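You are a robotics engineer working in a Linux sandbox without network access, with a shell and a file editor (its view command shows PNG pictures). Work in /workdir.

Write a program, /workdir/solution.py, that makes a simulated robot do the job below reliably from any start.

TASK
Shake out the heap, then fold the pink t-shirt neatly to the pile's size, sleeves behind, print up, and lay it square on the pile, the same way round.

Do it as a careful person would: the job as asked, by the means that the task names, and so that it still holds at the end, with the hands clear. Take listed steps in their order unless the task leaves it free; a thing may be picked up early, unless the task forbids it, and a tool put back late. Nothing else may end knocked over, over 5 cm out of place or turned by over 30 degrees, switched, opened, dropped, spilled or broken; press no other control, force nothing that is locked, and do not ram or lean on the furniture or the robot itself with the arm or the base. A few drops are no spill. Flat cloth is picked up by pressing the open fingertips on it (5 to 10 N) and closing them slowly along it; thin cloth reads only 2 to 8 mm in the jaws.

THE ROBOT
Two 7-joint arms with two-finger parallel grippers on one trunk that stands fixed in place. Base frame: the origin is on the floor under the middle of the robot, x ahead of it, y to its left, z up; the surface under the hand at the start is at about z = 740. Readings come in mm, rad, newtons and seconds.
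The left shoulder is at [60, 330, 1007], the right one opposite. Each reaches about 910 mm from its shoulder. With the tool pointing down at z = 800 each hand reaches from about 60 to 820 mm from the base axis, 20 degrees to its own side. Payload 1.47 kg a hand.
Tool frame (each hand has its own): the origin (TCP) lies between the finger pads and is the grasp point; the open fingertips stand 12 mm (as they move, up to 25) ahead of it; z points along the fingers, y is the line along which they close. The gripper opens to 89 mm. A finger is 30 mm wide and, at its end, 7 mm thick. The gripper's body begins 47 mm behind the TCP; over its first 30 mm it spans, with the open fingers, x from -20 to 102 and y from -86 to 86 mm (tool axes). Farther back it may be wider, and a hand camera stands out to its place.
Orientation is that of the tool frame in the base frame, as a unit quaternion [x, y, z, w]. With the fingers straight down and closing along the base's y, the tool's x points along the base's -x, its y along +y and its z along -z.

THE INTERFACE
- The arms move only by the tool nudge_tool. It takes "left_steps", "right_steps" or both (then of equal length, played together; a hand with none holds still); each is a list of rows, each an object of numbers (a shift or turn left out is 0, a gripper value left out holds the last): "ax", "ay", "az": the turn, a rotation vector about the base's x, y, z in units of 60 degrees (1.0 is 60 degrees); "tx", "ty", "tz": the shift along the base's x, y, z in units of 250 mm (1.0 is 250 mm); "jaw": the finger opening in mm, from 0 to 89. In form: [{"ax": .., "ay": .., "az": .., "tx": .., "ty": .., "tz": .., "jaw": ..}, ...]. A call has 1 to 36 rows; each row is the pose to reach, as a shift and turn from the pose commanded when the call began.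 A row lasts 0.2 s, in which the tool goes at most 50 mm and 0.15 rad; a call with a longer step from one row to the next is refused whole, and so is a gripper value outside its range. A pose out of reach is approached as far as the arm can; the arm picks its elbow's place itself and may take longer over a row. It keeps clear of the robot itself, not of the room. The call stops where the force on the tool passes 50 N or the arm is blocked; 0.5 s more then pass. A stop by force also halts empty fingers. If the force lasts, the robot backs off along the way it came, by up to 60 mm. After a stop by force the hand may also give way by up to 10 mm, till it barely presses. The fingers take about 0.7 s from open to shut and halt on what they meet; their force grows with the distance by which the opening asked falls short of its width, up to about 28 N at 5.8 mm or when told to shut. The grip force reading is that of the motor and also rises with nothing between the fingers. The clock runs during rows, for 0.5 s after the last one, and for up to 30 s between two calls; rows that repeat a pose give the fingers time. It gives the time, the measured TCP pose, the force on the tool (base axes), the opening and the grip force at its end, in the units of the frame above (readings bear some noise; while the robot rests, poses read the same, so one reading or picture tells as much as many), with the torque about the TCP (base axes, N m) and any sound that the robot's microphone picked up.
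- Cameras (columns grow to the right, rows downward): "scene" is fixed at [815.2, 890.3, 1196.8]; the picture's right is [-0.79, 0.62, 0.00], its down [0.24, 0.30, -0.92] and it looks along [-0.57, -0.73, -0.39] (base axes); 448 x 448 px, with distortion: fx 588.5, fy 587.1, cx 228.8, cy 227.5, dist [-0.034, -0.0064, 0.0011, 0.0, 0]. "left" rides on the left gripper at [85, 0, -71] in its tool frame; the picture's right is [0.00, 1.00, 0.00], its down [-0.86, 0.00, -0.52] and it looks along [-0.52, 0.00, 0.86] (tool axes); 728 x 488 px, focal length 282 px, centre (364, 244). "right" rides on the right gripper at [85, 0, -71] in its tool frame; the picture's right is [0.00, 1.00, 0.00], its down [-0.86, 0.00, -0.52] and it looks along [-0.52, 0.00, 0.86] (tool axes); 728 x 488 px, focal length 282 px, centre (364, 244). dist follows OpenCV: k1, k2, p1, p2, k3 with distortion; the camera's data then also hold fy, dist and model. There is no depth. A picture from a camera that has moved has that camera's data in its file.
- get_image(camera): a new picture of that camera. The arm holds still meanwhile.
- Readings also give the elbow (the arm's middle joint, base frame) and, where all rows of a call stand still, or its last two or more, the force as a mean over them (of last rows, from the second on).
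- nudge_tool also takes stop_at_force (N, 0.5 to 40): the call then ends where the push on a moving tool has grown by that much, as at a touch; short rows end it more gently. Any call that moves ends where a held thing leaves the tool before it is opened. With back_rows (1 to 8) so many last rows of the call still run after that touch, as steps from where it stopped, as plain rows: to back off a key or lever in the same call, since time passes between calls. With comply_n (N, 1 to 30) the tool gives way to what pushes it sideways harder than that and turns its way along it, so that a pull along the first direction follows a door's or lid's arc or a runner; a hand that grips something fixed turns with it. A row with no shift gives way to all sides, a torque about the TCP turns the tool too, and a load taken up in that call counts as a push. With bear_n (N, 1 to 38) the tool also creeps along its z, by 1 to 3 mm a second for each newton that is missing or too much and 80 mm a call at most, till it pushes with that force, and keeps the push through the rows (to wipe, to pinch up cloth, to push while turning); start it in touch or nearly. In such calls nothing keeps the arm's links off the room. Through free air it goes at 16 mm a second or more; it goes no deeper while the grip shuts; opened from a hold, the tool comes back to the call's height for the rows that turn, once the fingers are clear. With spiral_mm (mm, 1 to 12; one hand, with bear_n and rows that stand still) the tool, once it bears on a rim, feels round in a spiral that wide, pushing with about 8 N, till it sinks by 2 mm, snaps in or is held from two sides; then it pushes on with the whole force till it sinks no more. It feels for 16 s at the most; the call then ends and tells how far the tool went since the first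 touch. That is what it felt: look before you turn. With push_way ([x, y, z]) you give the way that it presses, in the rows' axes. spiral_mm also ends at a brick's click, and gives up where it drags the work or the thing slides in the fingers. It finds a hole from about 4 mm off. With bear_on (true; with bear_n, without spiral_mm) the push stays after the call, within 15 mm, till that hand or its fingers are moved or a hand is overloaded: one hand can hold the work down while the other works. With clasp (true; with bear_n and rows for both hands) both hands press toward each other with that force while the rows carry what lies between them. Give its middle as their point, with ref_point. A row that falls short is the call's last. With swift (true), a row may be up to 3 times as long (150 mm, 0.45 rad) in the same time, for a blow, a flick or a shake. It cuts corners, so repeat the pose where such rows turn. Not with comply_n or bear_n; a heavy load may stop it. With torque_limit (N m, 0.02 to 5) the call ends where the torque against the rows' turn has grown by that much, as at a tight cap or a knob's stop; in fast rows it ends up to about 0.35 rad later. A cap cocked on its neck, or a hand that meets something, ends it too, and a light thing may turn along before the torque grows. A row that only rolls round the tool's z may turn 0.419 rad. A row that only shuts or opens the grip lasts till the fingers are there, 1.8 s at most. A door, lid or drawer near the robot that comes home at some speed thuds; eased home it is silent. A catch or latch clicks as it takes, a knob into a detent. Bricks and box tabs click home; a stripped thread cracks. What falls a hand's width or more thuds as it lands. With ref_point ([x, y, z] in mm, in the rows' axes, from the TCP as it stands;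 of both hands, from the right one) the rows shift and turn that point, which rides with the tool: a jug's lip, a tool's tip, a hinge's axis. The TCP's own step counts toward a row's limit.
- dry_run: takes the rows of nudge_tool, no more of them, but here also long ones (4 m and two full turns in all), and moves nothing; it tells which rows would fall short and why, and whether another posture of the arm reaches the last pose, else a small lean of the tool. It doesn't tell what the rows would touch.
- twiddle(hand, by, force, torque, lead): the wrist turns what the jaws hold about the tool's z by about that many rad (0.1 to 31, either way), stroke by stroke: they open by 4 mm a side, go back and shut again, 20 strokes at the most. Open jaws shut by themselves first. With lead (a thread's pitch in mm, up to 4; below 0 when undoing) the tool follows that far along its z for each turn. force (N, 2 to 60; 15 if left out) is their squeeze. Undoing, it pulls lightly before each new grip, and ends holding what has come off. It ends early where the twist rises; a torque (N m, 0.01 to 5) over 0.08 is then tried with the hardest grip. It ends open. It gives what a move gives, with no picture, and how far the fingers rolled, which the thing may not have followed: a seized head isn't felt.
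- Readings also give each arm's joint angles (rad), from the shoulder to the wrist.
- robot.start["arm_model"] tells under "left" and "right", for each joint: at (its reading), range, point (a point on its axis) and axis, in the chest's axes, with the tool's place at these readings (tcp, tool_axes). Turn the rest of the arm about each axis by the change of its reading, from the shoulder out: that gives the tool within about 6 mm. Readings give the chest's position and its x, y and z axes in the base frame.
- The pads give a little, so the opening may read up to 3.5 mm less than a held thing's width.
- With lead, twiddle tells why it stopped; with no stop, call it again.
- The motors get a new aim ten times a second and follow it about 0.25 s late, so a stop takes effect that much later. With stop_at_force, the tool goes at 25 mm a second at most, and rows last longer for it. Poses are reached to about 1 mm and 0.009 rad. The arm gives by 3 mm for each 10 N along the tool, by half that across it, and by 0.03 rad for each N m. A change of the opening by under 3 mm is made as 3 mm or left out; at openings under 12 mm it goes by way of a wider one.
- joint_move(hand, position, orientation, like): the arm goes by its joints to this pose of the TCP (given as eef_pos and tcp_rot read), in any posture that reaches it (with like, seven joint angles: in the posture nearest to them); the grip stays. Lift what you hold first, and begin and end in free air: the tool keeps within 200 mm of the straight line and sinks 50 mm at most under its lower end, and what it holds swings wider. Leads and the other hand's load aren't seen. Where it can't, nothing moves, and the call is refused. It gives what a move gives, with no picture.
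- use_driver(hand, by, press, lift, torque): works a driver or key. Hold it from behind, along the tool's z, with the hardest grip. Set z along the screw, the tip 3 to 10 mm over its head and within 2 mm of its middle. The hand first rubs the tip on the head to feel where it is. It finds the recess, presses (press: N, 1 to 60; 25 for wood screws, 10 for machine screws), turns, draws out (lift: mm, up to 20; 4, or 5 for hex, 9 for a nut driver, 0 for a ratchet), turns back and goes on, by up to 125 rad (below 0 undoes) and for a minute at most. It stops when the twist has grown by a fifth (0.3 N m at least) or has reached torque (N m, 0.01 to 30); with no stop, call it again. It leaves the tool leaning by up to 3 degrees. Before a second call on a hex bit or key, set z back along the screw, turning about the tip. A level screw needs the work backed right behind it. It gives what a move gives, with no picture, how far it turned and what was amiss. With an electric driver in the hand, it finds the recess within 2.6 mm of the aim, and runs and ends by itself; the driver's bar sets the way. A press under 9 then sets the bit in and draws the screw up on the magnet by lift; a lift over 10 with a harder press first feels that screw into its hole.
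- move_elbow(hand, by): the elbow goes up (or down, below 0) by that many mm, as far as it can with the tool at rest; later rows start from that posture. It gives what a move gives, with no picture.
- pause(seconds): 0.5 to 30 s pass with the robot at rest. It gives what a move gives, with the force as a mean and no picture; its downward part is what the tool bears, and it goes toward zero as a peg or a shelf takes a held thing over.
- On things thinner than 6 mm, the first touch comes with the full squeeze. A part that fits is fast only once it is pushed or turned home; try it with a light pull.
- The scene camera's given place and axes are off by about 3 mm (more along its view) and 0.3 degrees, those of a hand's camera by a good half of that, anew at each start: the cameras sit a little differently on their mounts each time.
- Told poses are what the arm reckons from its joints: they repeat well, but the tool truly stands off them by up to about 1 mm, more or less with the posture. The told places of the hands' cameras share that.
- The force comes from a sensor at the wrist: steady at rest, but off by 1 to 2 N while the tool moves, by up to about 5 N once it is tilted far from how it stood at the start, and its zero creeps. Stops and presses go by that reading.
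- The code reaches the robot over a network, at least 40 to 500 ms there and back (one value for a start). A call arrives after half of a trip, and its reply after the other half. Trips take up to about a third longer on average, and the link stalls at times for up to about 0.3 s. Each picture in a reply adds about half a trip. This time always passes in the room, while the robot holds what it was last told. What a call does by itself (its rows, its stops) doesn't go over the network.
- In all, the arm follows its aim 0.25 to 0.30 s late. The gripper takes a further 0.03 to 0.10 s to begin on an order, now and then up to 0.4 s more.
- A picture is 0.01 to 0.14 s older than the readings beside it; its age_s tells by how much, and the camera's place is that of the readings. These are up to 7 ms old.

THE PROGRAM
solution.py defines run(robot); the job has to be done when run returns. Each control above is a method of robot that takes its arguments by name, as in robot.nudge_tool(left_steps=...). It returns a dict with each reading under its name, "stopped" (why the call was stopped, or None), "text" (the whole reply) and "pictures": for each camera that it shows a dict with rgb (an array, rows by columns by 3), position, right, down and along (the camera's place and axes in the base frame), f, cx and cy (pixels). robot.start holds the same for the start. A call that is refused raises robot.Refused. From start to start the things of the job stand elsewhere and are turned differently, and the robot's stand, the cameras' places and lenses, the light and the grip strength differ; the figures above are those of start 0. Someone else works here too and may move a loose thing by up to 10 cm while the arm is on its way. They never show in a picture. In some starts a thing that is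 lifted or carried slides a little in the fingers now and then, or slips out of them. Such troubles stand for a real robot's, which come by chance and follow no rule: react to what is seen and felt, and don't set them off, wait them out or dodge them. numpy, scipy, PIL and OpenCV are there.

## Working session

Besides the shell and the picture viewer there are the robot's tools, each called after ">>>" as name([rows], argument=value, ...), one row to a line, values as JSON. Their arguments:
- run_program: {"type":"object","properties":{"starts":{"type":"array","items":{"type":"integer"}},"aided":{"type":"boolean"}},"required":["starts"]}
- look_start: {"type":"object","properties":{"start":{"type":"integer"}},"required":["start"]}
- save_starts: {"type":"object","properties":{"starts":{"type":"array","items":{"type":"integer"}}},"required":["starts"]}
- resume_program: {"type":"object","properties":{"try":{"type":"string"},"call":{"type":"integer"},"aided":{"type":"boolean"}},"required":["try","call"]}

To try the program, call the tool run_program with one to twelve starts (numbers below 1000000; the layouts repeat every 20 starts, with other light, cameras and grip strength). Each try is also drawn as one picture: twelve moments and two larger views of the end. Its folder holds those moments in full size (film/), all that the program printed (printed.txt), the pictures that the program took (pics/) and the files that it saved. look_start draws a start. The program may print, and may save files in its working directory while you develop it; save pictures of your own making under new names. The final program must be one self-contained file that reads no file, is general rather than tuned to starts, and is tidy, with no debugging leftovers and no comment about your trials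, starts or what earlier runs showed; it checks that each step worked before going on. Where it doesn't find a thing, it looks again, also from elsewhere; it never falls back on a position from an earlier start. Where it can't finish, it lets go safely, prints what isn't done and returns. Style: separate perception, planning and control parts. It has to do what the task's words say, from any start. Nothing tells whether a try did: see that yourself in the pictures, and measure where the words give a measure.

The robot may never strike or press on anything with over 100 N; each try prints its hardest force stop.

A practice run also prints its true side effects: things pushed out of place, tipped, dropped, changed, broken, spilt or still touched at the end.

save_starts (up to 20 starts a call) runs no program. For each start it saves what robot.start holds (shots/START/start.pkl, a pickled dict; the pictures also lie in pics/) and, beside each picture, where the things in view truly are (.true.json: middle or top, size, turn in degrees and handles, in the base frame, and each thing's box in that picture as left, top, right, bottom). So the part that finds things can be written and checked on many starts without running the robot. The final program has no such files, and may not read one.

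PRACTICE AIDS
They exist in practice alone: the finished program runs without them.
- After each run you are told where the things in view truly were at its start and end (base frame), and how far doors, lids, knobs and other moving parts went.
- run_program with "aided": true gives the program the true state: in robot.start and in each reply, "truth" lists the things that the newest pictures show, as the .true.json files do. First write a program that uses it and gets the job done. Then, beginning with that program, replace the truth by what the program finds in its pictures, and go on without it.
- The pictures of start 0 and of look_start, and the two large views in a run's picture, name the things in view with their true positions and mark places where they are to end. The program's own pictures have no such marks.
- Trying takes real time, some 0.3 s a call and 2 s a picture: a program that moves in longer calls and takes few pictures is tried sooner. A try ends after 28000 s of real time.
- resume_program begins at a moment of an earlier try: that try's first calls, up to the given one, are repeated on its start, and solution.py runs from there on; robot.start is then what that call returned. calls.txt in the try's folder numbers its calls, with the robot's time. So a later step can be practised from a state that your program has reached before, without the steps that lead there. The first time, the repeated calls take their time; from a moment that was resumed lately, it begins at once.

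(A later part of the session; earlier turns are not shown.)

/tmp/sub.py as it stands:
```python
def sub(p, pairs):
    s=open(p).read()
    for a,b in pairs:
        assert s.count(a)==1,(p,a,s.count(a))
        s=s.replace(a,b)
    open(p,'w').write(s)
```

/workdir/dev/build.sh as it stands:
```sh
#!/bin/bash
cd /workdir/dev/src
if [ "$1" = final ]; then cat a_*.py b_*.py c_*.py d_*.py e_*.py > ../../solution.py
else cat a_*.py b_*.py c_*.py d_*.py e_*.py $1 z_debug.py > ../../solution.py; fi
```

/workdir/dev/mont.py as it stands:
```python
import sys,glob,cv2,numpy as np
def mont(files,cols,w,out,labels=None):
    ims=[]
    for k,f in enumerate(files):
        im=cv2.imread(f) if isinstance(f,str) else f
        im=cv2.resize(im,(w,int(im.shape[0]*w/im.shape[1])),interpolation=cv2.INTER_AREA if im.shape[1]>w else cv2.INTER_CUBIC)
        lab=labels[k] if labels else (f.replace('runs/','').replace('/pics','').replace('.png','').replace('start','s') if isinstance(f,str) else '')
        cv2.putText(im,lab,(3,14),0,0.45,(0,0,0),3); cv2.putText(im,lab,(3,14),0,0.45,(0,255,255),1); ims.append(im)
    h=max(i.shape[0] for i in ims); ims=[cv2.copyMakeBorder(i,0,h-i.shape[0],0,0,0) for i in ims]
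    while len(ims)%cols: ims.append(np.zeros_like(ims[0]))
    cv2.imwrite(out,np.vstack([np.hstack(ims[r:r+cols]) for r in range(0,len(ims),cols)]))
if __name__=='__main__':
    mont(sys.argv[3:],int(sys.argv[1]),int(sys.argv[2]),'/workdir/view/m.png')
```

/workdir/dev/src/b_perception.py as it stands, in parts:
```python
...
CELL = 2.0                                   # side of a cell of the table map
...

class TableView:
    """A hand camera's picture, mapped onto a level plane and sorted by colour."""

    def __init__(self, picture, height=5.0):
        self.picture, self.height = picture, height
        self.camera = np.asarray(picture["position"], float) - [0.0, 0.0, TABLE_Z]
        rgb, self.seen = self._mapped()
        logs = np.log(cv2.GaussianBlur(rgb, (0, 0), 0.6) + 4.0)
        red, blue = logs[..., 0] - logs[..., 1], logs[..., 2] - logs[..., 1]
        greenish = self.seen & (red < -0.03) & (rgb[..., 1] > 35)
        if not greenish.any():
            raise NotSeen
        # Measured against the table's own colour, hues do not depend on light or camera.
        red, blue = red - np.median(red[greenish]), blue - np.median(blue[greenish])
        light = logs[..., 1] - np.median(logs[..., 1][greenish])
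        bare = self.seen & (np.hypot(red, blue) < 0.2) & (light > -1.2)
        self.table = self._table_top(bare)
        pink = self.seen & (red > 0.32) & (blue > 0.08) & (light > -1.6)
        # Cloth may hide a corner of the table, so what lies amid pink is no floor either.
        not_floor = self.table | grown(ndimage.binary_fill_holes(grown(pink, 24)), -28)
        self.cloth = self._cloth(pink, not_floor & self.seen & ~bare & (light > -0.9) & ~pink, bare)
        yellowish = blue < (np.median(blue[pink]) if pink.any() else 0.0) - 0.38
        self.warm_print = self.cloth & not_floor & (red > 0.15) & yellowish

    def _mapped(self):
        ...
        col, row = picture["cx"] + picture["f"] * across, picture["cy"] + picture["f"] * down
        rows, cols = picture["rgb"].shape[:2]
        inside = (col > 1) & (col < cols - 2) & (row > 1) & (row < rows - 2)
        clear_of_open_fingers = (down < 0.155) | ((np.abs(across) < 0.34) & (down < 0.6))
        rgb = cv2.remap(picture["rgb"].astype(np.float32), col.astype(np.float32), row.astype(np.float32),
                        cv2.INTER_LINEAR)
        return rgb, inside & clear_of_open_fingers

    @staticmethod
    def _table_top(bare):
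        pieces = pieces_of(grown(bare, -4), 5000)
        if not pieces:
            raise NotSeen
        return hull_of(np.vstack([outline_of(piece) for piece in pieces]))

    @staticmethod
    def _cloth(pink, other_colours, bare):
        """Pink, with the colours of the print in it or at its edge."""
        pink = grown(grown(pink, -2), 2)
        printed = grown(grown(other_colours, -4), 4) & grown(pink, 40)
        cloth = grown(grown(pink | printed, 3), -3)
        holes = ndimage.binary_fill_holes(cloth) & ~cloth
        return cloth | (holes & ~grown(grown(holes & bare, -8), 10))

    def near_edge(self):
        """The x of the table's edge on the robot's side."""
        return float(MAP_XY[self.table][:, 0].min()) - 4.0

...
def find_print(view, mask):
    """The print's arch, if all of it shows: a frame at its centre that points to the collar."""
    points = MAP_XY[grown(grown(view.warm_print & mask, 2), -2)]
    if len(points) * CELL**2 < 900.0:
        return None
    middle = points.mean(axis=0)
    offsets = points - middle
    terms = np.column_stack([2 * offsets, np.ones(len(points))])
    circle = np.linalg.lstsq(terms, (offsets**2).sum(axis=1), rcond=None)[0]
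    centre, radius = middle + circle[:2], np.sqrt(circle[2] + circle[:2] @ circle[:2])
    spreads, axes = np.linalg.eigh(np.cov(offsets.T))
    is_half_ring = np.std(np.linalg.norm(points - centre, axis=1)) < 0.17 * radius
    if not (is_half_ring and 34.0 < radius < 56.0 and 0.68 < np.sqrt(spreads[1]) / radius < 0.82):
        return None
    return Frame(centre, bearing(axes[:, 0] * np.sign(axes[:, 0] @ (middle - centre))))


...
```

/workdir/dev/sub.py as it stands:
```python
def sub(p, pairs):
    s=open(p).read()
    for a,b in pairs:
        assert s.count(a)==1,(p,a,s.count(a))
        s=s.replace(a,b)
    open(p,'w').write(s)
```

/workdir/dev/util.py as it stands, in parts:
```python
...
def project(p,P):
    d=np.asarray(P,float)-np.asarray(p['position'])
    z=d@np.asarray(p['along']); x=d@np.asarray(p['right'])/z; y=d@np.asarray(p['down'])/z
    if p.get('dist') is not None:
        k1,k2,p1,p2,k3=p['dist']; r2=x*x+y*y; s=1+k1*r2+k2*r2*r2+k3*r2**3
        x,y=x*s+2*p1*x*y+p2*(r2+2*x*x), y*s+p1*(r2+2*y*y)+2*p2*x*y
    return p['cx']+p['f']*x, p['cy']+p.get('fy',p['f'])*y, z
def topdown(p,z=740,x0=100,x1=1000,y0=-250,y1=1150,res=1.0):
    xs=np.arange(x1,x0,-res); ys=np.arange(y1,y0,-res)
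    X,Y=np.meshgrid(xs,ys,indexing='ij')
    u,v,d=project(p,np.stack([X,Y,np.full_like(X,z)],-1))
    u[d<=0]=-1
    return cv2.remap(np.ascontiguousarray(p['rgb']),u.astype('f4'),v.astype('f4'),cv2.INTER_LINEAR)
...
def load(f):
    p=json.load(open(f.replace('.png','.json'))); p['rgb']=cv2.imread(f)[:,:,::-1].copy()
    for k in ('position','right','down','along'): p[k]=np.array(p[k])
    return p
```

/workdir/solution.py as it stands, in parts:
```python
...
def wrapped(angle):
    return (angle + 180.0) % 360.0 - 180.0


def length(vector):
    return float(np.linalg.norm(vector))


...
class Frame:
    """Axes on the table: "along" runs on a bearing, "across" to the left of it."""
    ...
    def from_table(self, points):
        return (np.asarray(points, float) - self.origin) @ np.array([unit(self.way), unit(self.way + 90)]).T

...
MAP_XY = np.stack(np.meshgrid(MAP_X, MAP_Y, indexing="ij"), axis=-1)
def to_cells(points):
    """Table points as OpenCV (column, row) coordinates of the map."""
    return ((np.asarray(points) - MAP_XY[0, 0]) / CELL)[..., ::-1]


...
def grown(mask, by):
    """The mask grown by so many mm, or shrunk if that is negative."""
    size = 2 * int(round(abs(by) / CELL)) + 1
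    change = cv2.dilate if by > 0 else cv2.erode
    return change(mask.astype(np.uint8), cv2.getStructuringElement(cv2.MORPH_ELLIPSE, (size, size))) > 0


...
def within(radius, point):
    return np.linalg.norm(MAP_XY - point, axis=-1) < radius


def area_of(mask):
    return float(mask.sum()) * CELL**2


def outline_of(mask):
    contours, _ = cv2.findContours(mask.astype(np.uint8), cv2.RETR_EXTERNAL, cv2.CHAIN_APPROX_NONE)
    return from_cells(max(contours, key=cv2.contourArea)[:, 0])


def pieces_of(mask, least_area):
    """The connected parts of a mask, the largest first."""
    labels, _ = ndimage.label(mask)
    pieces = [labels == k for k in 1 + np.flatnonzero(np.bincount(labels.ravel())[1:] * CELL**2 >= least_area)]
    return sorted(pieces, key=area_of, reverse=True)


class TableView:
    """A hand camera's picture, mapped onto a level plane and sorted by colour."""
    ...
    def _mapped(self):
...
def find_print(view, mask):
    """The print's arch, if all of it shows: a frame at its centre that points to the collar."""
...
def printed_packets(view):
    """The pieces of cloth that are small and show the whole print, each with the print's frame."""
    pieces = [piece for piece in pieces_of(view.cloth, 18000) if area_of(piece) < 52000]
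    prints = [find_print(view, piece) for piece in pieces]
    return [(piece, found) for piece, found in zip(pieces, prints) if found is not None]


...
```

View /workdir/runs/024_start101/film.png

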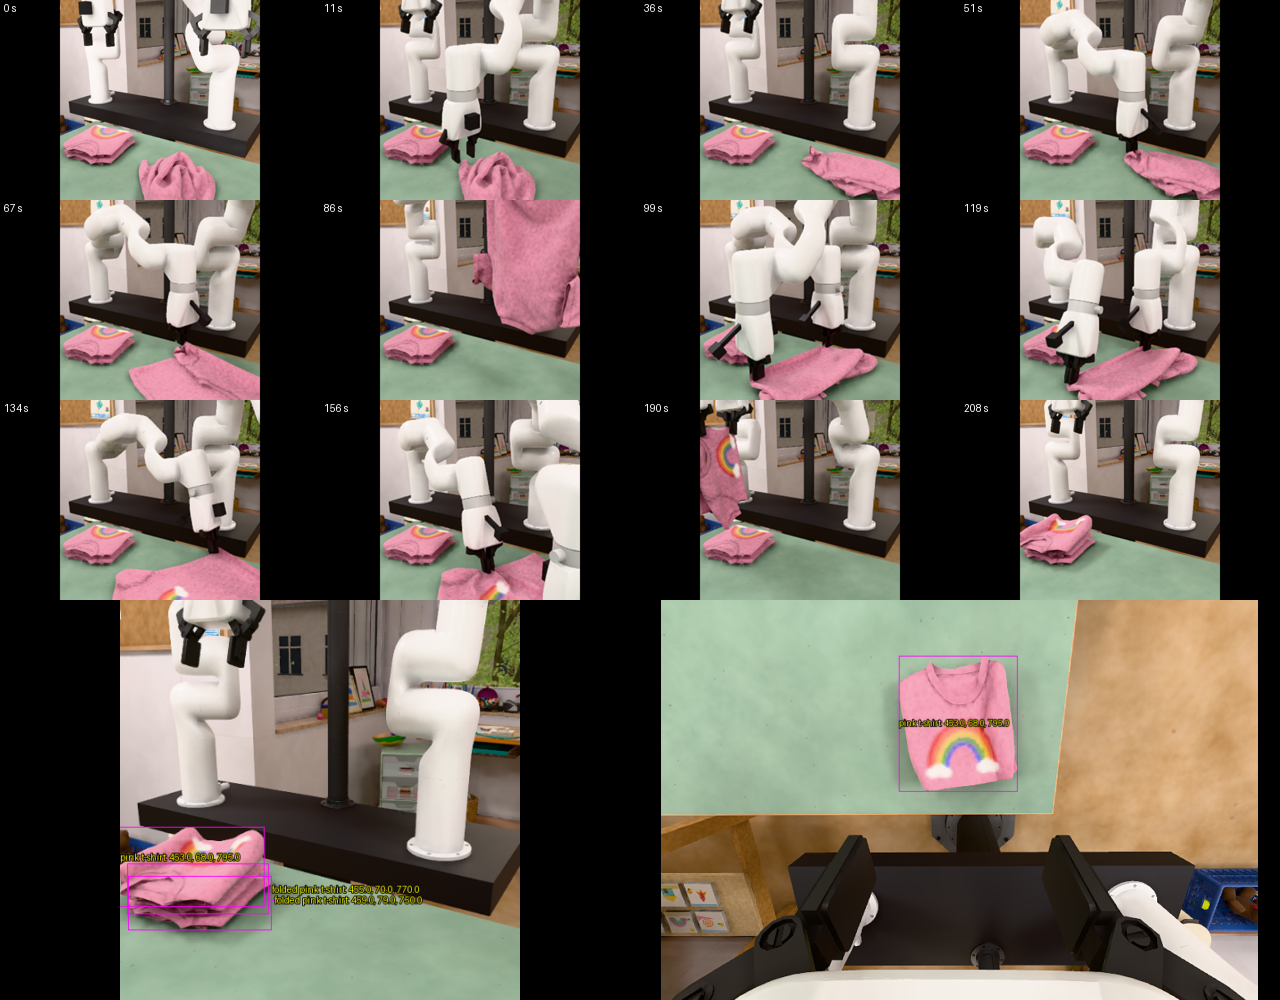

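```bash
cd /workdir; cat > dev/side.py <<'EOF'
"""side.py COLS W NNN: crops of the last scene frame around the pile"""
import sys,glob,re,json,pickle; sys.path.insert(0,'/workdir/dev')
from util import *
from mont import mont
ims=[];names=[];W=int(sys.argv[2])
for d in sorted(sum([glob.glob(f'/workdir/runs/{a}*') for a in sys.argv[3].split(',')],[])):
    s=int(d.split('start')[-1])
    T=json.load(open(f'/workdir/shots/{s%20}/pics/000_right.true.json'))['things']
    P=sorted([t for t in T if 'folded' in t['name']],key=lambda t:-t['centre'][2])[0]
    p=load(d+'/pics/000_scene.png'); u,v,_=project(p,np.array(P['centre'])+[0,0,10])
    im=cv2.imread(sorted(glob.glob(d+'/film/*.png'))[-1]); k=im.shape[0]/448
    ims.append(cv2.resize(cv2.getRectSubPix(im,(int(220*k),int(140*k)),(float(u*k),float(v*k))),(W,W*140//220),interpolation=cv2.INTER_CUBIC)); names.append(str(s))
mont(ims,int(sys.argv[1]),W,'/workdir/view/m.png',names)
EOF
python3 dev/side.py 4 340 024; cp view/m.png view/m2.png; cat dev/crop.py | head -20; python3 - <<'EOF'
import sys; sys.path.insert(0,'/workdir/dev')
from util import *
from mont import mont
ims=[];names=[]
for s,fs in ((100,['085_left','102_right','108_right','111_right','115_left']),(103,['167_left','183_right','189_right','334_right','337_right'])):
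    for f in fs:
        p=load(f'/workdir/runs/024_start{s}/pics/{f}.png')
        im=topdown(p,z=745 if 'left' in f else 803,**(dict(x0=250,x1=690,y0=200,y1=640) if f in('085_left','167_left') else dict(x0=330,x1=680,y0=-100,y1=250)))
        ims.append(im[:,:,::-1].copy()); names.append(f'{s} {f}')
mont(ims,5,270,'/workdir/view/m.png',names)
EOF
```

```text
"""crop.py COLS W x y z half files... : raw crops around a 3D point"""
import sys; sys.path.insert(0,'/workdir/dev')
from util import *
from mont import mont
cols,w=int(sys.argv[1]),int(sys.argv[2]); P=np.array(list(map(float,sys.argv[3:6]))); half=float(sys.argv[6]); ims=[]
for f in sys.argv[7:]:
    p=load(f); u,v,d=project(p,P); r=half*p['f']/d
    M=np.array([[w/(2*r),0,w/2-u*w/(2*r)],[0,w/(2*r),w/2-v*w/(2*r)]])
    ims.append(cv2.warpAffine(p['rgb'][:,:,::-1].copy(),M,(w,w),flags=cv2.INTER_CUBIC))
mont(ims,cols,w,'/workdir/view/m.png',[f[5:].replace('/pics','') for f in sys.argv[7:]])
```

View /workdir/view/m2.png

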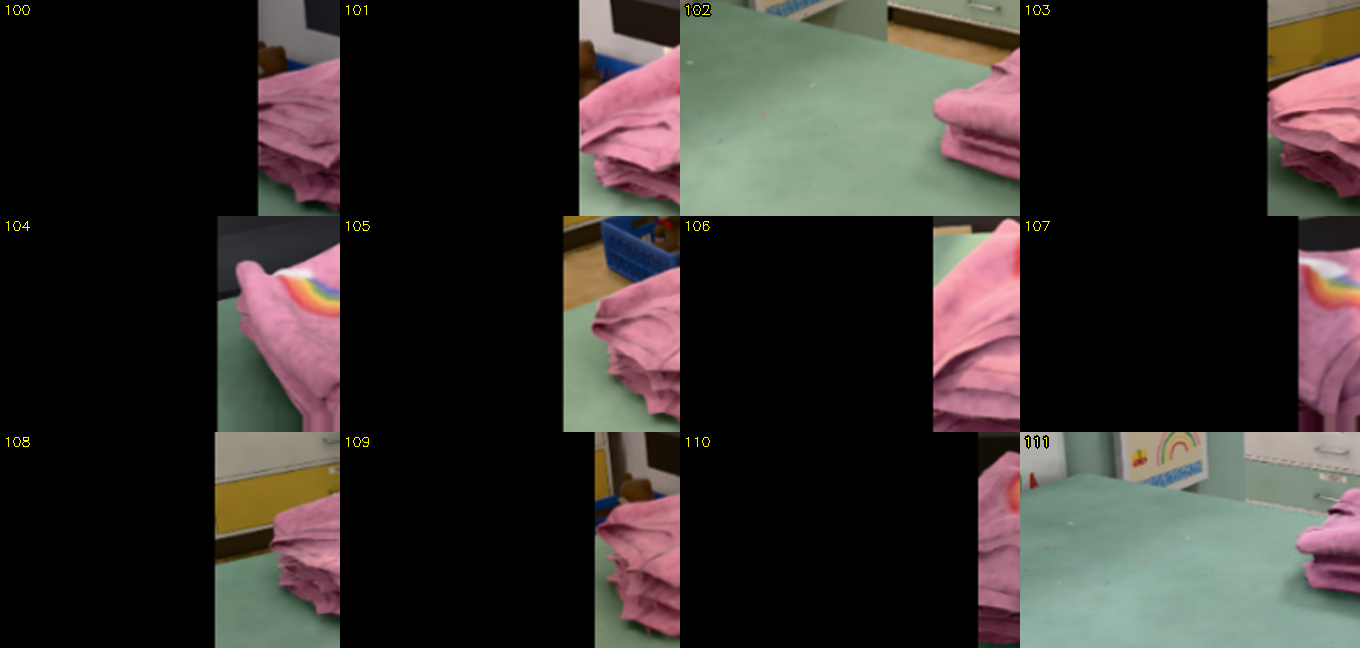

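View /workdir/view/m.png

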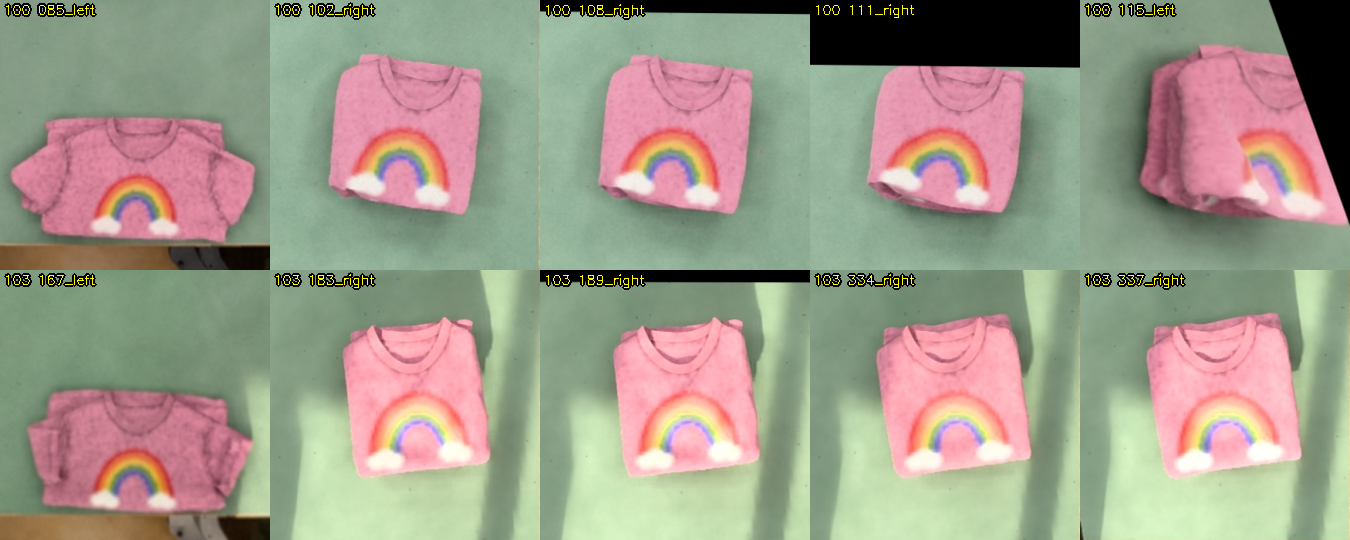

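```bash
cd /workdir; python3 - <<'EOF'
import sys; sys.path.insert(0,'/workdir/dev'); sys.path.insert(0,'/workdir')
from util import *
import solution as S
from mont import mont
d='/workdir/runs/024_start103/pics/'
ims=[];names=[]
def stats(v,mask):
    pts=S.MAP_XY[S.grown(S.grown(v.warm_print & mask, 2), -2)]
    m=pts.mean(0); o=pts-m; c=np.linalg.lstsq(np.column_stack([2*o,np.ones(len(o))]),(o**2).sum(1),rcond=None)[0]
    ce,r=m+c[:2],np.sqrt(c[2]+c[:2]@c[:2]); sp=np.linalg.eigvalsh(np.cov(o.T))
    return len(pts)*4,round(r,1),round(np.std(np.linalg.norm(pts-ce,axis=1))/r,3),round(np.sqrt(sp[1])/r,3)
for f in ('182_left','183_right','185_left','186_right','333_left','334_right'):
    vv=S.TableView(load(d+f+'.png'),5. if 'left' in f else 40.)
    print(f,stats(vv,S.within(130,[460,50])),S.find_print(vv,S.within(130,[460,50])),[S.area_of(p) for p in S.pieces_of(vv.cloth,5000)])
    rgb,_=vv._mapped(); im=rgb.astype('u1').copy()
    im[~vv.cloth]//=2
    im[vv.warm_print]=(0,0,255)
    c=S.to_cells([500,50]).astype(int)
    ims.append(im[max(c[1]-80,0):c[1]+80,max(c[0]-80,0):c[0]+80][::-1,::-1,::-1].copy()); names.append(f)
mont(ims,6,220,'/workdir/view/m.png',names)
print(cv2.imread('/workdir/runs/024_start103/film/00_0s.png').shape)
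EOF
```

```text
182_left (1540, np.float64(48.0), np.float64(0.074), np.float64(0.731)) Frame(origin=array([436.24665821,  21.35067883]), way=10.488544913729726) [47272.0]
183_right (960, np.float64(44.0), np.float64(0.067), np.float64(0.737)) Frame(origin=array([449.84329093,  58.52507372]), way=15.657191341985115) [36796.0]
185_left (1628, np.float64(48.1), np.float64(0.078), np.float64(0.736)) Frame(origin=array([436.21646951,  17.35138736]), way=9.671764788799843) [48428.0]
186_right (992, np.float64(44.0), np.float64(0.07), np.float64(0.749)) Frame(origin=array([447.44399409,  58.9297687 ]), way=14.722049273443155) [37024.0]
333_left (1564, np.float64(44.9), np.float64(0.084), np.float64(0.757)) Frame(origin=array([439.38094191,  24.69458458]), way=9.311223291598989) [47684.0]
334_right (1052, np.float64(44.9), np.float64(0.065), np.float64(0.74)) Frame(origin=array([449.30773779,  60.26788482]), way=12.06438203791595) [38568.0]
(400, 640, 3)
```

View /workdir/view/m.png

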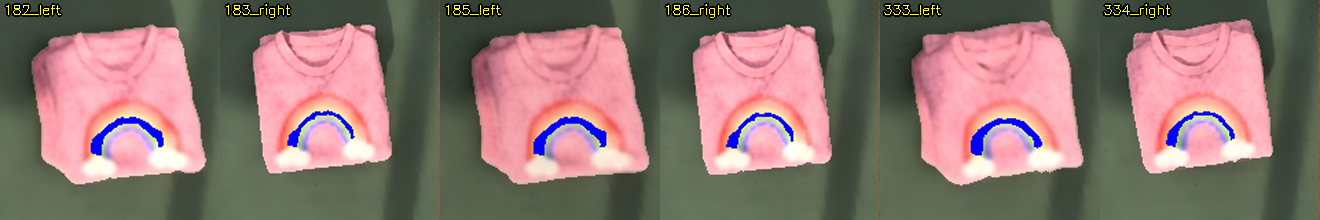

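>>> save_starts(starts=[1000,1001,1002,1003,1004,1005,1006,1007,1008,1009,1010,1011,1012,1013,1014,1015,1016,1017,1018,1019])

```text
shots/1000: start.pkl, pics/000_scene.true.json, pics/000_right.true.json, pics/000_left.true.json
shots/1001: start.pkl, pics/000_scene.true.json, pics/000_right.true.json, pics/000_left.true.json
shots/1002: start.pkl, pics/000_scene.true.json, pics/000_right.true.json, pics/000_left.true.json
shots/1003: start.pkl, pics/000_scene.true.json, pics/000_right.true.json, pics/000_left.true.json
shots/1004: start.pkl, pics/000_scene.true.json, pics/000_right.true.json, pics/000_left.true.json
shots/1005: start.pkl, pics/000_scene.true.json, pics/000_right.true.json, pics/000_left.true.json
shots/1006: start.pkl, pics/000_scene.true.json, pics/000_right.true.json, pics/000_left.true.json
shots/1007: start.pkl, pics/000_scene.true.json, pics/000_right.true.json, pics/000_left.true.json
shots/1008: start.pkl, pics/000_scene.true.json, pics/000_right.true.json, pics/000_left.true.json
shots/1009: start.pkl, pics/000_scene.true.json, pics/000_right.true.json, pics/000_left.true.json
shots/1010: start.pkl, pics/000_scene.true.json, pics/000_right.true.json, pics/000_left.true.json
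shots/1011: start.pkl, pics/000_scene.true.json, pics/000_right.true.json, pics/000_left.true.json
shots/1012: start.pkl, pics/000_scene.true.json, pics/000_right.true.json, pics/000_left.true.json
shots/1013: start.pkl, pics/000_scene.true.json, pics/000_right.true.json, pics/000_left.true.json
shots/1014: start.pkl, pics/000_scene.true.json, pics/000_right.true.json, pics/000_left.true.json
shots/1015: start.pkl, pics/000_scene.true.json, pics/000_right.true.json, pics/000_left.true.json
shots/1016: start.pkl, pics/000_scene.true.json, pics/000_right.true.json, pics/000_left.true.json
shots/1017: start.pkl, pics/000_scene.true.json, pics/000_right.true.json, pics/000_left.true.json
shots/1018: start.pkl, pics/000_scene.true.json, pics/000_right.true.json, pics/000_left.true.json
shots/1019: start.pkl, pics/000_scene.true.json, pics/000_right.true.json, pics/000_left.true.json
```

>>> save_starts(starts=[1020,1021,1022,1023,1024,1025,1026,1027,1028,1029,1030,1031,1032,1033,1034,1035,1036,1037,1038,1039])

```text
shots/1020: start.pkl, pics/000_scene.true.json, pics/000_right.true.json, pics/000_left.true.json
shots/1021: start.pkl, pics/000_scene.true.json, pics/000_right.true.json, pics/000_left.true.json
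shots/1022: start.pkl, pics/000_scene.true.json, pics/000_right.true.json, pics/000_left.true.json
shots/1023: start.pkl, pics/000_scene.true.json, pics/000_right.true.json, pics/000_left.true.json
shots/1024: start.pkl, pics/000_scene.true.json, pics/000_right.true.json, pics/000_left.true.json
shots/1025: start.pkl, pics/000_scene.true.json, pics/000_right.true.json, pics/000_left.true.json
shots/1026: start.pkl, pics/000_scene.true.json, pics/000_right.true.json, pics/000_left.true.json
shots/1027: start.pkl, pics/000_scene.true.json, pics/000_right.true.json, pics/000_left.true.json
shots/1028: start.pkl, pics/000_scene.true.json, pics/000_right.true.json, pics/000_left.true.json
shots/1029: start.pkl, pics/000_scene.true.json, pics/000_right.true.json, pics/000_left.true.json
shots/1030: start.pkl, pics/000_scene.true.json, pics/000_right.true.json, pics/000_left.true.json
shots/1031: start.pkl, pics/000_scene.true.json, pics/000_right.true.json, pics/000_left.true.json
shots/1032: start.pkl, pics/000_scene.true.json, pics/000_right.true.json, pics/000_left.true.json
shots/1033: start.pkl, pics/000_scene.true.json, pics/000_right.true.json, pics/000_left.true.json
shots/1034: start.pkl, pics/000_scene.true.json, pics/000_right.true.json, pics/000_left.true.json
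shots/1035: start.pkl, pics/000_scene.true.json, pics/000_right.true.json, pics/000_left.true.json
shots/1036: start.pkl, pics/000_scene.true.json, pics/000_right.true.json, pics/000_left.true.json
shots/1037: start.pkl, pics/000_scene.true.json, pics/000_right.true.json, pics/000_left.true.json
shots/1038: start.pkl, pics/000_scene.true.json, pics/000_right.true.json, pics/000_left.true.json
shots/1039: start.pkl, pics/000_scene.true.json, pics/000_right.true.json, pics/000_left.true.json
```

>>> save_starts(starts=[1040,1041,1042,1043,1044,1045,1046,1047,1048,1049,1050,1051,1052,1053,1054,1055,1056,1057,1058,1059])

```text
shots/1040: start.pkl, pics/000_scene.true.json, pics/000_right.true.json, pics/000_left.true.json
shots/1041: start.pkl, pics/000_scene.true.json, pics/000_right.true.json, pics/000_left.true.json
shots/1042: start.pkl, pics/000_scene.true.json, pics/000_right.true.json, pics/000_left.true.json
shots/1043: start.pkl, pics/000_scene.true.json, pics/000_right.true.json, pics/000_left.true.json
shots/1044: start.pkl, pics/000_scene.true.json, pics/000_right.true.json, pics/000_left.true.json
shots/1045: start.pkl, pics/000_scene.true.json, pics/000_right.true.json, pics/000_left.true.json
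shots/1046: start.pkl, pics/000_scene.true.json, pics/000_right.true.json, pics/000_left.true.json
shots/1047: start.pkl, pics/000_scene.true.json, pics/000_right.true.json, pics/000_left.true.json
shots/1048: start.pkl, pics/000_scene.true.json, pics/000_right.true.json, pics/000_left.true.json
shots/1049: start.pkl, pics/000_scene.true.json, pics/000_right.true.json, pics/000_left.true.json
shots/1050: start.pkl, pics/000_scene.true.json, pics/000_right.true.json, pics/000_left.true.json
shots/1051: start.pkl, pics/000_scene.true.json, pics/000_right.true.json, pics/000_left.true.json
shots/1052: start.pkl, pics/000_scene.true.json, pics/000_right.true.json, pics/000_left.true.json
shots/1053: start.pkl, pics/000_scene.true.json, pics/000_right.true.json, pics/000_left.true.json
shots/1054: start.pkl, pics/000_scene.true.json, pics/000_right.true.json, pics/000_left.true.json
shots/1055: start.pkl, pics/000_scene.true.json, pics/000_right.true.json, pics/000_left.true.json
shots/1056: start.pkl, pics/000_scene.true.json, pics/000_right.true.json, pics/000_left.true.json
shots/1057: start.pkl, pics/000_scene.true.json, pics/000_right.true.json, pics/000_left.true.json
shots/1058: start.pkl, pics/000_scene.true.json, pics/000_right.true.json, pics/000_left.true.json
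shots/1059: start.pkl, pics/000_scene.true.json, pics/000_right.true.json, pics/000_left.true.json
```

```bash
cd /workdir; ls shots | tr '\n' ' '; cat > dev/light.py <<'EOF'
"""light.py: the pile's print and the heap over all saved starts"""
import sys,glob,json; sys.path.insert(0,'/workdir/dev'); sys.path.insert(0,'/workdir')
from util import *
import solution as S
rows=[]
for d in sorted(glob.glob('/workdir/shots/*'),key=lambda d:int(d.split('/')[-1])):
    s=int(d.split('/')[-1]); T=json.load(open(d+'/pics/000_right.true.json'))['things']
    P=[t for t in T if 'folded' in t['name']]
    if not P: print(s,'no pile in view'); continue
    P=max(P,key=lambda t:t['centre'][2]); TF=S.Frame(np.array(P['centre'][:2]),P['yaw']+90)
    p=load(d+'/pics/000_right.png'); v=S.TableView(p,41.)
    rgb,_=v._mapped(); logs=np.log(cv2.GaussianBlur(rgb,(0,0),0.6)+4); blue=logs[...,2]-logs[...,1]; red=logs[...,0]-logs[...,1]
    loc=TF.from_table(S.MAP_XY); top=(np.abs(loc)<[88,78]).all(-1)&v.seen; plain=top&(loc[...,0]>10)
    b0=np.median(blue[plain]); ys=np.sort(b0-blue[top])[::-1]
    pk=S.printed_packets(v); f=min((f for _,f in pk),key=lambda f:S.length(f.origin-TF.origin),default=None)
    vl=S.TableView(load(d+'/pics/000_left.png')); heap=S.area_of(vl.cloth&S.within(210,[525,382]))
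    rows.append((s,round(float(ys[100]),2),round(float((b0-blue[plain]).max()),2),int(S.area_of(v.warm_print&top)),int(v.seen[(np.abs(loc)<[95,85]).all(-1)].mean()*100),None if f is None else (*TF.from_table(f.origin).round().astype(int).tolist(),round(f.way-TF.way,1)),int(heap/1000),np.median(rgb[plain],0).astype(int).tolist()))
rows.sort(key=lambda r:r[1])
for r in rows[:14]+rows[-3:]: print(*r)
print('none',[r for r in rows if r[5] is None]); A=np.array([r[5] for r in rows if r[5]]); print(len(rows),A.mean(0).round(1),A.std(0).round(1),A.min(0),A.max(0)); print('heap',sorted(r[6] for r in rows)); print('noise',max(r[2] for r in rows))
EOF
python3 dev/light.py
```

```text
0 1 10 1000 1001 1002 1003 1004 1005 1006 1007 1008 1009 1010 1011 1012 1013 1014 1015 1016 1017 1018 1019 1020 1021 1022 1023 1024 1025 1026 1027 1028 1029 1030 1031 1032 1033 1034 1035 1036 1037 1038 1039 1040 1041 1042 1043 1044 1045 1046 1047 1048 1049 1050 1051 1052 1053 1054 1055 1056 1057 1058 1059 11 12 13 14 15 16 17 18 19 2 3 4 5 6 7 8 9 1049 0.59 0.3 1032 100 (-58, -3, -1.2) 32 [239, 156, 171]
1007 0.65 0.29 1920 100 (-57, -4, 1.4) 27 [249, 165, 182]
3 0.69 0.29 2296 100 (-55, -4, 0.7) 31 [210, 147, 178]
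1039 0.7 0.32 2192 100 (-57, -6, 0.6) 31 [222, 139, 148]
10 0.71 0.29 2456 100 (-56, -5, 1.3) 30 [247, 153, 176]
1054 0.72 0.29 2320 100 (-59, -5, 1.8) 30 [251, 166, 189]
4 0.73 0.33 2060 100 (-57, -3, 1.0) 30 [222, 139, 144]
1037 0.74 0.31 2380 100 (-57, -2, 1.4) 30 [215, 138, 156]
1056 0.75 0.3 2464 100 (-54, -2, 1.2) 31 [215, 141, 167]
1010 0.76 0.3 2412 100 (-55, -3, 1.4) 30 [241, 164, 190]
1026 0.76 0.3 2408 100 (-60, -5, 0.4) 30 [253, 178, 205]
1013 0.77 0.3 2424 100 (-56, -4, 1.2) 29 [213, 141, 166]
1023 0.77 0.3 2548 100 (-56, -4, -0.2) 32 [212, 144, 182]
1045 0.77 0.31 2480 100 (-54, -5, 0.4) 31 [236, 156, 181]
1036 1.09 0.38 2928 100 (-57, -2, -0.2) 32 [166, 109, 130]
5 1.1 0.37 2952 100 (-54, -2, 0.1) 32 [169, 107, 139]
1035 1.1 0.37 2888 100 (-56, -3, -0.7) 31 [195, 123, 135]
none []
80 [-55.4  -4.    0.4] [2.1 1.4 1.2] [-60.   -8.   -2.6] [-49.    0.    8.9]
heap [24, 24, 27, 28, 29, 29, 29, 29, 29, 29, 29, 29, 29, 29, 29, 30, 30, 30, 30, 30, 30, 30, 30, 30, 30, 30, 30, 30, 30, 30, 30, 30, 30, 30, 30, 30, 30, 31, 31, 31, 31, 31, 31, 31, 31, 31, 31, 31, 31, 31, 31, 31, 31, 31, 31, 31, 31, 31, 31, 31, 31, 31, 31, 31, 31, 32, 32, 32, 32, 32, 32, 32, 32, 32, 32, 32, 32, 32, 32, 33]
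noise 0.38
```

```bash
cd /workdir/dev && cp ../solution.py /tmp/sol_old.py && mkdir -p old/v024 && cp src/[a-e]_*.py ../solution.py old/v024/ && python3 - <<'EOF'
from sub import sub
sub('src/b_perception.py',[
("""        yellowish = blue < (np.median(blue[pink]) if pink.any() else 0.0) - 0.38
        self.warm_print = self.cloth & not_floor & (red > 0.15) & yellowish
""","""        yellowness = (np.median(blue[pink]) if pink.any() else 0.0) - blue
        self.warm_print = self._warm_bands(np.where(self.cloth & not_floor & (red > 0.15), yellowness, 0.0))
"""),
("""    def near_edge(self):""","""    @staticmethod
    def _warm_bands(yellowness):
        \"\"\"The print's orange and yellow, measured against the strongest nearby, as sunlight pales them.\"\"\"
        strongest = ndimage.maximum_filter(yellowness, int(36 / CELL))
        return (strongest > 0.38) & (yellowness > np.clip(0.45 * strongest, 0.25, 0.38))

    def near_edge(self):""")])
EOF
./build.sh final; cd /workdir; python3 dev/light.py; cat > /tmp/reg3.py <<'EOF'
import sys,glob; sys.path.insert(0,'/workdir/dev'); sys.path.insert(0,'/workdir'); sys.path.insert(0,'/tmp')
from util import *
import solution as S, sol_old as O
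n=0; D=[]
for f in sorted(glob.glob('/workdir/runs/02[234]_*/pics/*t.png')):
    if '/000_' in f: continue
    p=load(f); h=5. if 'left' in f else 55.
    a=S.TableView(p,h); b=O.TableView(p,h)
    for m in S.pieces_of(b.cloth,15000):
        fa,fb=S.find_print(a,m),O.find_print(b,m)
        if (fa is None)!=(fb is None): print(f[14:],'new' if fa else 'LOST',S.area_of(m),S.area_of(a.warm_print&m),S.area_of(b.warm_print&m))
        elif fa: D.append([*fb.from_table(fa.origin),S.wrapped(fa.way-fb.way)])
        elif (S.area_of(a.warm_print&m)>500)!=(S.area_of(b.warm_print&m)>500): print(f[14:],'area',S.area_of(a.warm_print&m),S.area_of(b.warm_print&m))
D=np.array(D); print(len(D),D.mean(0).round(2),D.std(0).round(2),np.abs(D).max(0).round(1))
EOF
python3 /tmp/reg3.py
```

```text
1049 0.59 0.3 1512 100 (-56, -2, -0.5) 32 [239, 156, 171]
1007 0.65 0.29 2300 100 (-55, -4, 1.7) 27 [249, 165, 182]
3 0.69 0.29 2504 100 (-53, -4, 0.3) 31 [210, 147, 178]
1039 0.7 0.32 2324 100 (-55, -6, 0.9) 31 [222, 139, 148]
10 0.71 0.29 2580 100 (-54, -5, 2.0) 30 [247, 153, 176]
1054 0.72 0.29 2436 100 (-58, -5, 1.8) 30 [251, 166, 189]
4 0.73 0.33 2220 100 (-55, -4, 1.3) 30 [222, 139, 144]
1037 0.74 0.31 2468 100 (-56, -2, 1.4) 30 [215, 138, 156]
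1056 0.75 0.3 2496 100 (-54, -2, 1.0) 31 [215, 141, 167]
1010 0.76 0.3 2460 100 (-55, -3, 1.4) 30 [241, 164, 190]
1026 0.76 0.3 2476 100 (-59, -5, 0.5) 30 [253, 178, 205]
1013 0.77 0.3 2476 100 (-56, -4, 1.1) 29 [213, 141, 166]
1023 0.77 0.3 2568 100 (-56, -4, -0.3) 32 [212, 144, 182]
1045 0.77 0.31 2500 100 (-54, -5, 0.4) 31 [236, 156, 181]
1036 1.09 0.38 2928 100 (-57, -2, -0.2) 32 [166, 109, 130]
5 1.1 0.37 2952 100 (-54, -2, 0.1) 32 [169, 107, 139]
1035 1.1 0.37 2888 100 (-56, -3, -0.7) 31 [195, 123, 135]
none []
80 [-55.2  -4.    0.4] [2.  1.3 1.2] [-60.   -8.   -2.4] [-49.   -1.    8.9]
heap [24, 24, 27, 28, 29, 29, 29, 29, 29, 29, 29, 29, 29, 29, 29, 30, 30, 30, 30, 30, 30, 30, 30, 30, 30, 30, 30, 30, 30, 30, 30, 30, 30, 30, 30, 30, 30, 31, 31, 31, 31, 31, 31, 31, 31, 31, 31, 31, 31, 31, 31, 31, 31, 31, 31, 31, 31, 31, 31, 31, 31, 31, 31, 31, 31, 32, 32, 32, 32, 32, 32, 32, 32, 32, 32, 32, 32, 32, 32, 33]
noise 0.38
022_start14/pics/096_left.png LOST 38624.0 3852.0 3376.0
022_start14/pics/158_right.png LOST 84060.0 2168.0 2164.0
022_start14/pics/184_left.png LOST 49968.0 3304.0 2840.0
022_start15/pics/072_right.png new 78196.0 1680.0 1328.0
022_start6/pics/157_left.png LOST 58848.0 2820.0 2800.0
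023_start23/pics/145_left.png new 105456.0 2300.0 1704.0
023_start24/pics/146_right.png LOST 68924.0 1512.0 1124.0
023_start28/pics/037_right.png area 796.0 408.0
023_start33/pics/084_left.png LOST 64432.0 3136.0 2988.0
023_start33/pics/185_right.png area 712.0 368.0
023_start39/pics/143_left.png new 44332.0 1344.0 1240.0
023_start39/pics/144_right.png area 536.0 424.0
023_start39/pics/170_right.png new 41148.0 1876.0 1340.0
024_start100/pics/115_left.png LOST 45400.0 2420.0 1900.0
024_start100/pics/129_right.png LOST 23216.0 1264.0 1016.0
024_start103/pics/189_right.png new 33840.0 1540.0 892.0
024_start103/pics/192_right.png new 31632.0 1412.0 776.0
024_start109/pics/105_right.png LOST 81040.0 1920.0 1908.0
024_start109/pics/116_left.png LOST 61812.0 3264.0 3168.0
024_start109/pics/117_right.png LOST 48908.0 2080.0 2040.0
1060 [0.87 0.11 0.27] [1.25 0.38 0.99] [7.8 2.  7.9]
```

```bash
cd /workdir; cat > /tmp/v.py <<'EOF'
import sys; sys.path.insert(0,'/workdir/dev'); sys.path.insert(0,'/workdir'); sys.path.insert(0,'/tmp')
from util import *
import solution as S, sol_old as O
from mont import mont
ims=[];names=[]
for f in sys.argv[1:]:
    p=load('/workdir/runs/'+f); h=5. if 'left' in f else 55.
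    a=S.TableView(p,h); b=O.TableView(p,h)
    rgb,_=a._mapped(); im=rgb.astype('u1').copy()
    im[~a.cloth]//=2
    im[a.warm_print&~b.warm_print]=(0,0,255); im[b.warm_print&~a.warm_print]=(0,0,0)
    m=[m for m in S.pieces_of(b.cloth,15000) if (S.find_print(a,m) is None)!=(O.find_print(b,m) is None)] or S.pieces_of(b.cloth,15000)
    c=S.to_cells(S.MAP_XY[m[0]].mean(0)).astype(int)
    ims.append(im[max(c[1]-110,0):c[1]+110,max(c[0]-110,0):c[0]+110][::-1,::-1,::-1].copy()); names.append(f[9:].replace('/pics',''))
mont(ims,4,330,'/workdir/view/m.png',names)
EOF
python3 /tmp/v.py 022_start14/pics/096_left.png 022_start14/pics/184_left.png 022_start6/pics/157_left.png 023_start33/pics/084_left.png 024_start109/pics/116_left.png 024_start109/pics/105_right.png 023_start28/pics/037_right.png 024_start103/pics/189_right.png
```

```text
(no output)
```

View /workdir/view/m.png

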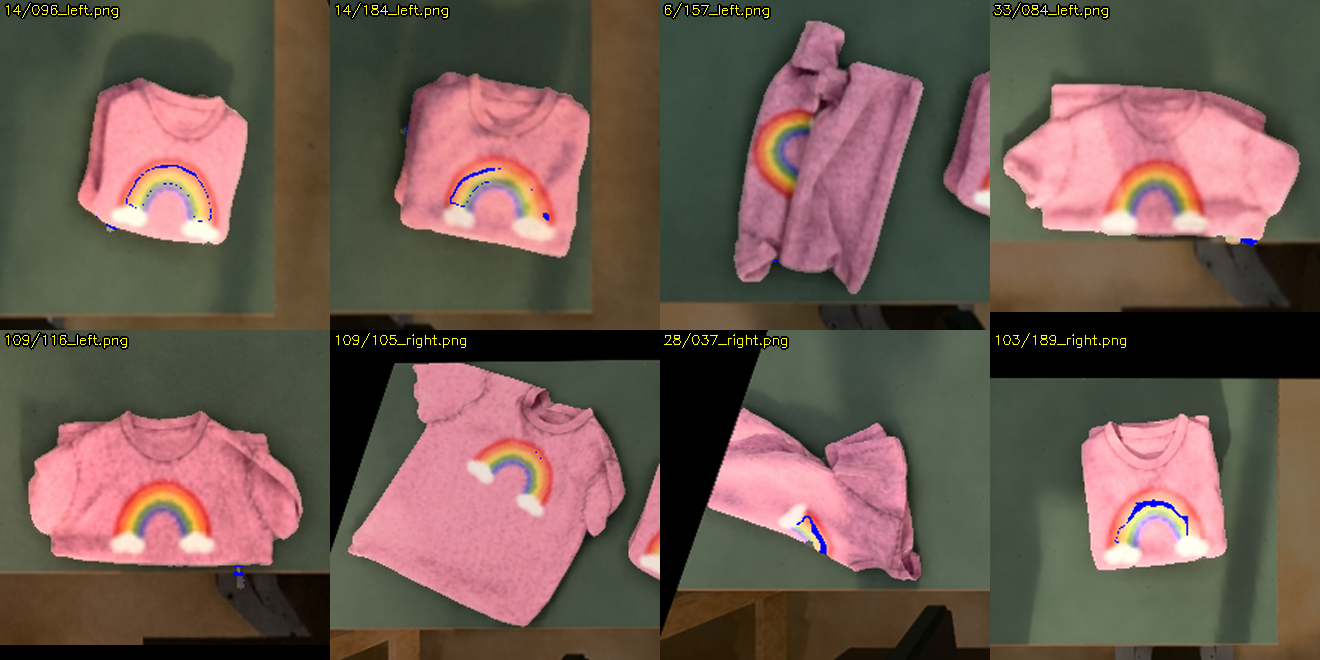

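```bash
cd /workdir/dev && python3 - <<'EOF'
from sub import sub
sub('src/b_perception.py',[
("""        pink = self.seen & (red > 0.32) & (blue > 0.08) & (light > -1.6)
""","""        pink = without_specks(grown(grown(self.seen & (red > 0.32) & (blue > 0.08) & (light > -1.6), -2), 2), 100)
"""),
("""        pink = grown(grown(pink, -2), 2)
        printed""","""        printed"""),
("""        return (strongest > 0.38) & (yellowness > np.clip(0.45 * strongest, 0.25, 0.38))
""","""        bands = (strongest > 0.38) & (yellowness > np.clip(0.45 * strongest, 0.25, 0.38))
        return without_specks(grown(grown(bands, 2), -2), 200)
"""),
("""np.where(self.cloth & not_floor & (red > 0.15), yellowness, 0.0))""","""yellowness * (grown(self.cloth, -4) & not_floor & (red > 0.15)))"""),
("MAP_XY[grown(grown(view.warm_print & mask, 2), -2)]","MAP_XY[view.warm_print & mask]"),
("""class TableView:""","""def without_specks(mask, least_area):
    labels, _ = ndimage.label(mask)
    return mask & (np.bincount(labels.ravel()) * CELL**2 >= least_area)[labels]


class TableView:"""),
])
EOF
./build.sh final; cd /workdir; python3 dev/light.py | tail -4; cp dev/old/v024/solution.py /tmp/sol_old.py; python3 /tmp/reg3.py; python3 - <<'EOF'
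import sys,glob; sys.path.insert(0,'/workdir/dev'); sys.path.insert(0,'/workdir'); sys.path.insert(0,'/tmp')
from util import *
import solution as S, sol_old as O
for f in sorted(glob.glob('/workdir/runs/02[234]_*/pics/*left.png')):
    if '/000_' in f: continue
    p=load(f); a=S.TableView(p); b=O.TableView(p)
    m=S.without_specks(a.cloth,6000); n=S.without_specks(b.cloth,6000)
    if S.area_of(m^n)>150: print(f[14:],S.area_of(m&~n),S.area_of(n&~m))
EOF
```

```text
none []
80 [-55.2  -4.    0.5] [2.1 1.3 1.5] [-60.   -8.   -2.6] [-48.   -1.   11.6]
heap [24, 24, 27, 28, 29, 29, 29, 29, 29, 29, 29, 29, 29, 29, 29, 30, 30, 30, 30, 30, 30, 30, 30, 30, 30, 30, 30, 30, 30, 30, 30, 30, 30, 30, 30, 30, 30, 31, 31, 31, 31, 31, 31, 31, 31, 31, 31, 31, 31, 31, 31, 31, 31, 31, 31, 31, 31, 31, 31, 31, 31, 31, 31, 31, 31, 32, 32, 32, 32, 32, 32, 32, 32, 32, 32, 32, 32, 32, 32, 33]
noise 0.38
022_start10/pics/175_right.png LOST 44084.0 1664.0 1900.0
022_start11/pics/084_left.png new 62088.0 2728.0 2632.0
022_start14/pics/143_left.png new 38744.0 3776.0 3380.0
022_start15/pics/072_right.png new 78196.0 1684.0 1328.0
022_start17/pics/085_right.png new 51284.0 2292.0 2296.0
022_start6/pics/036_left.png area 492.0 600.0
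023_start23/pics/145_left.png new 105456.0 2300.0 1704.0
023_start24/pics/146_right.png LOST 68924.0 1516.0 1124.0
023_start28/pics/037_right.png area 704.0 408.0
023_start32/pics/116_left.png area 344.0 660.0
023_start33/pics/185_right.png area 688.0 368.0
023_start39/pics/143_left.png new 44332.0 1344.0 1240.0
023_start39/pics/170_right.png new 41148.0 1880.0 1340.0
024_start100/pics/115_left.png LOST 45400.0 2420.0 1900.0
024_start100/pics/129_right.png LOST 23216.0 1076.0 1016.0
024_start103/pics/189_right.png new 33840.0 1544.0 892.0
024_start103/pics/192_right.png new 31632.0 1428.0 776.0
1067 [0.91 0.12 0.28] [1.37 0.46 1.17] [ 9.8  3.7 13.5]
022_start1/pics/102_left.png 200.0 0.0
022_start10/pics/004_left.png 200.0 0.0
022_start10/pics/081_left.png 204.0 0.0
022_start10/pics/100_left.png 220.0 0.0
022_start10/pics/127_left.png 152.0 0.0
022_start11/pics/084_left.png 4.0 264.0
022_start5/pics/037_left.png 0.0 352.0
022_start8/pics/098_left.png 4.0 388.0
023_start22/pics/105_left.png 0.0 176.0
023_start22/pics/120_left.png 0.0 320.0
023_start22/pics/149_left.png 192.0 0.0
023_start22/pics/176_left.png 408.0 0.0
023_start24/pics/154_left.png 172.0 0.0
023_start33/pics/084_left.png 12.0 376.0
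024_start103/pics/040_left.png 176.0 0.0
024_start103/pics/224_left.png 200.0 0.0
024_start103/pics/237_left.png 152.0 0.0
024_start103/pics/280_left.png 196.0 0.0
024_start109/pics/104_left.png 660.0 0.0
024_start109/pics/116_left.png 0.0 276.0
```

```bash
cd /workdir; cat > /tmp/w.py <<'EOF'
import sys,glob,json; sys.path.insert(0,'/workdir/dev'); sys.path.insert(0,'/workdir')
from util import *
import solution as S
from mont import mont
R=[]
for d in glob.glob('/workdir/shots/*'):
    s=int(d.split('/')[-1]); T=json.load(open(d+'/pics/000_right.true.json'))['things']
    P=max([t for t in T if 'folded' in t['name']],key=lambda t:t['centre'][2]); TF=S.Frame(np.array(P['centre'][:2]),P['yaw']+90)
    v=S.TableView(load(d+'/pics/000_right.png'),41.)
    m,f=min(S.printed_packets(v),key=lambda k:S.length(k[1].origin-TF.origin))
    o=S.outline_of(m)
    ws=TF.way+np.arange(-15,15,.25); w=min(ws,key=lambda w:np.prod(np.ptp(S.Frame(f.origin,w).from_table(o),axis=0)))
    w2=min(ws,key=lambda w:np.ptp(S.Frame(f.origin,w).from_table(o),axis=0)[1])
    rgb,_=v._mapped(); im=rgb.astype('u1').copy(); im[~v.cloth]//=2; im[v.warm_print]=(0,0,255)
    c=S.to_cells(TF.origin).astype(int); loc=S.Frame(TF.origin,w).from_table(o)
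    R.append((f.way-TF.way,s,im[max(c[1]-80,0):c[1]+80,max(c[0]-80,0):c[0]+80][::-1,::-1,::-1].copy(),w-TF.way,w2-TF.way,*loc.min(0),*loc.max(0)))
R.sort(key=lambda r:-abs(r[0]))
print([(r[1],round(r[0],1),r[3]) for r in R[:6]]); A=np.array([r[3:] for r in R]); print(A.mean(0).round(1),A.std(0).round(1),A.min(0).round(1),A.max(0).round(1))
R2=sorted(R,key=lambda r:-np.abs(np.array(r[5:])-A.mean(0)[2:]).max())
mont([r[2] for r in R[:3]+R2[:3]],6,220,'/workdir/view/m.png',[str(r[1]) for r in R[:3]+R2[:3]])
EOF
python3 /tmp/w.py
```

```text
[(9, 11.6, np.float64(-0.75)), (1050, -2.6, np.float64(0.5)), (1055, 2.2, np.float64(-0.5)), (10, 2.0, np.float64(0.0)), (1034, 1.9, np.float64(0.25)), (1054, 1.8, np.float64(0.5))]
[ -0.2  -0.4 -98.6 -85.8  86.7  82.4] [0.5 0.8 3.1 2.4 2.6 3.5] [  -2.    -2.5 -107.1  -92.2   78.    75.5] [  1.2   2.  -87.2 -80.9  94.7  90.1]
```

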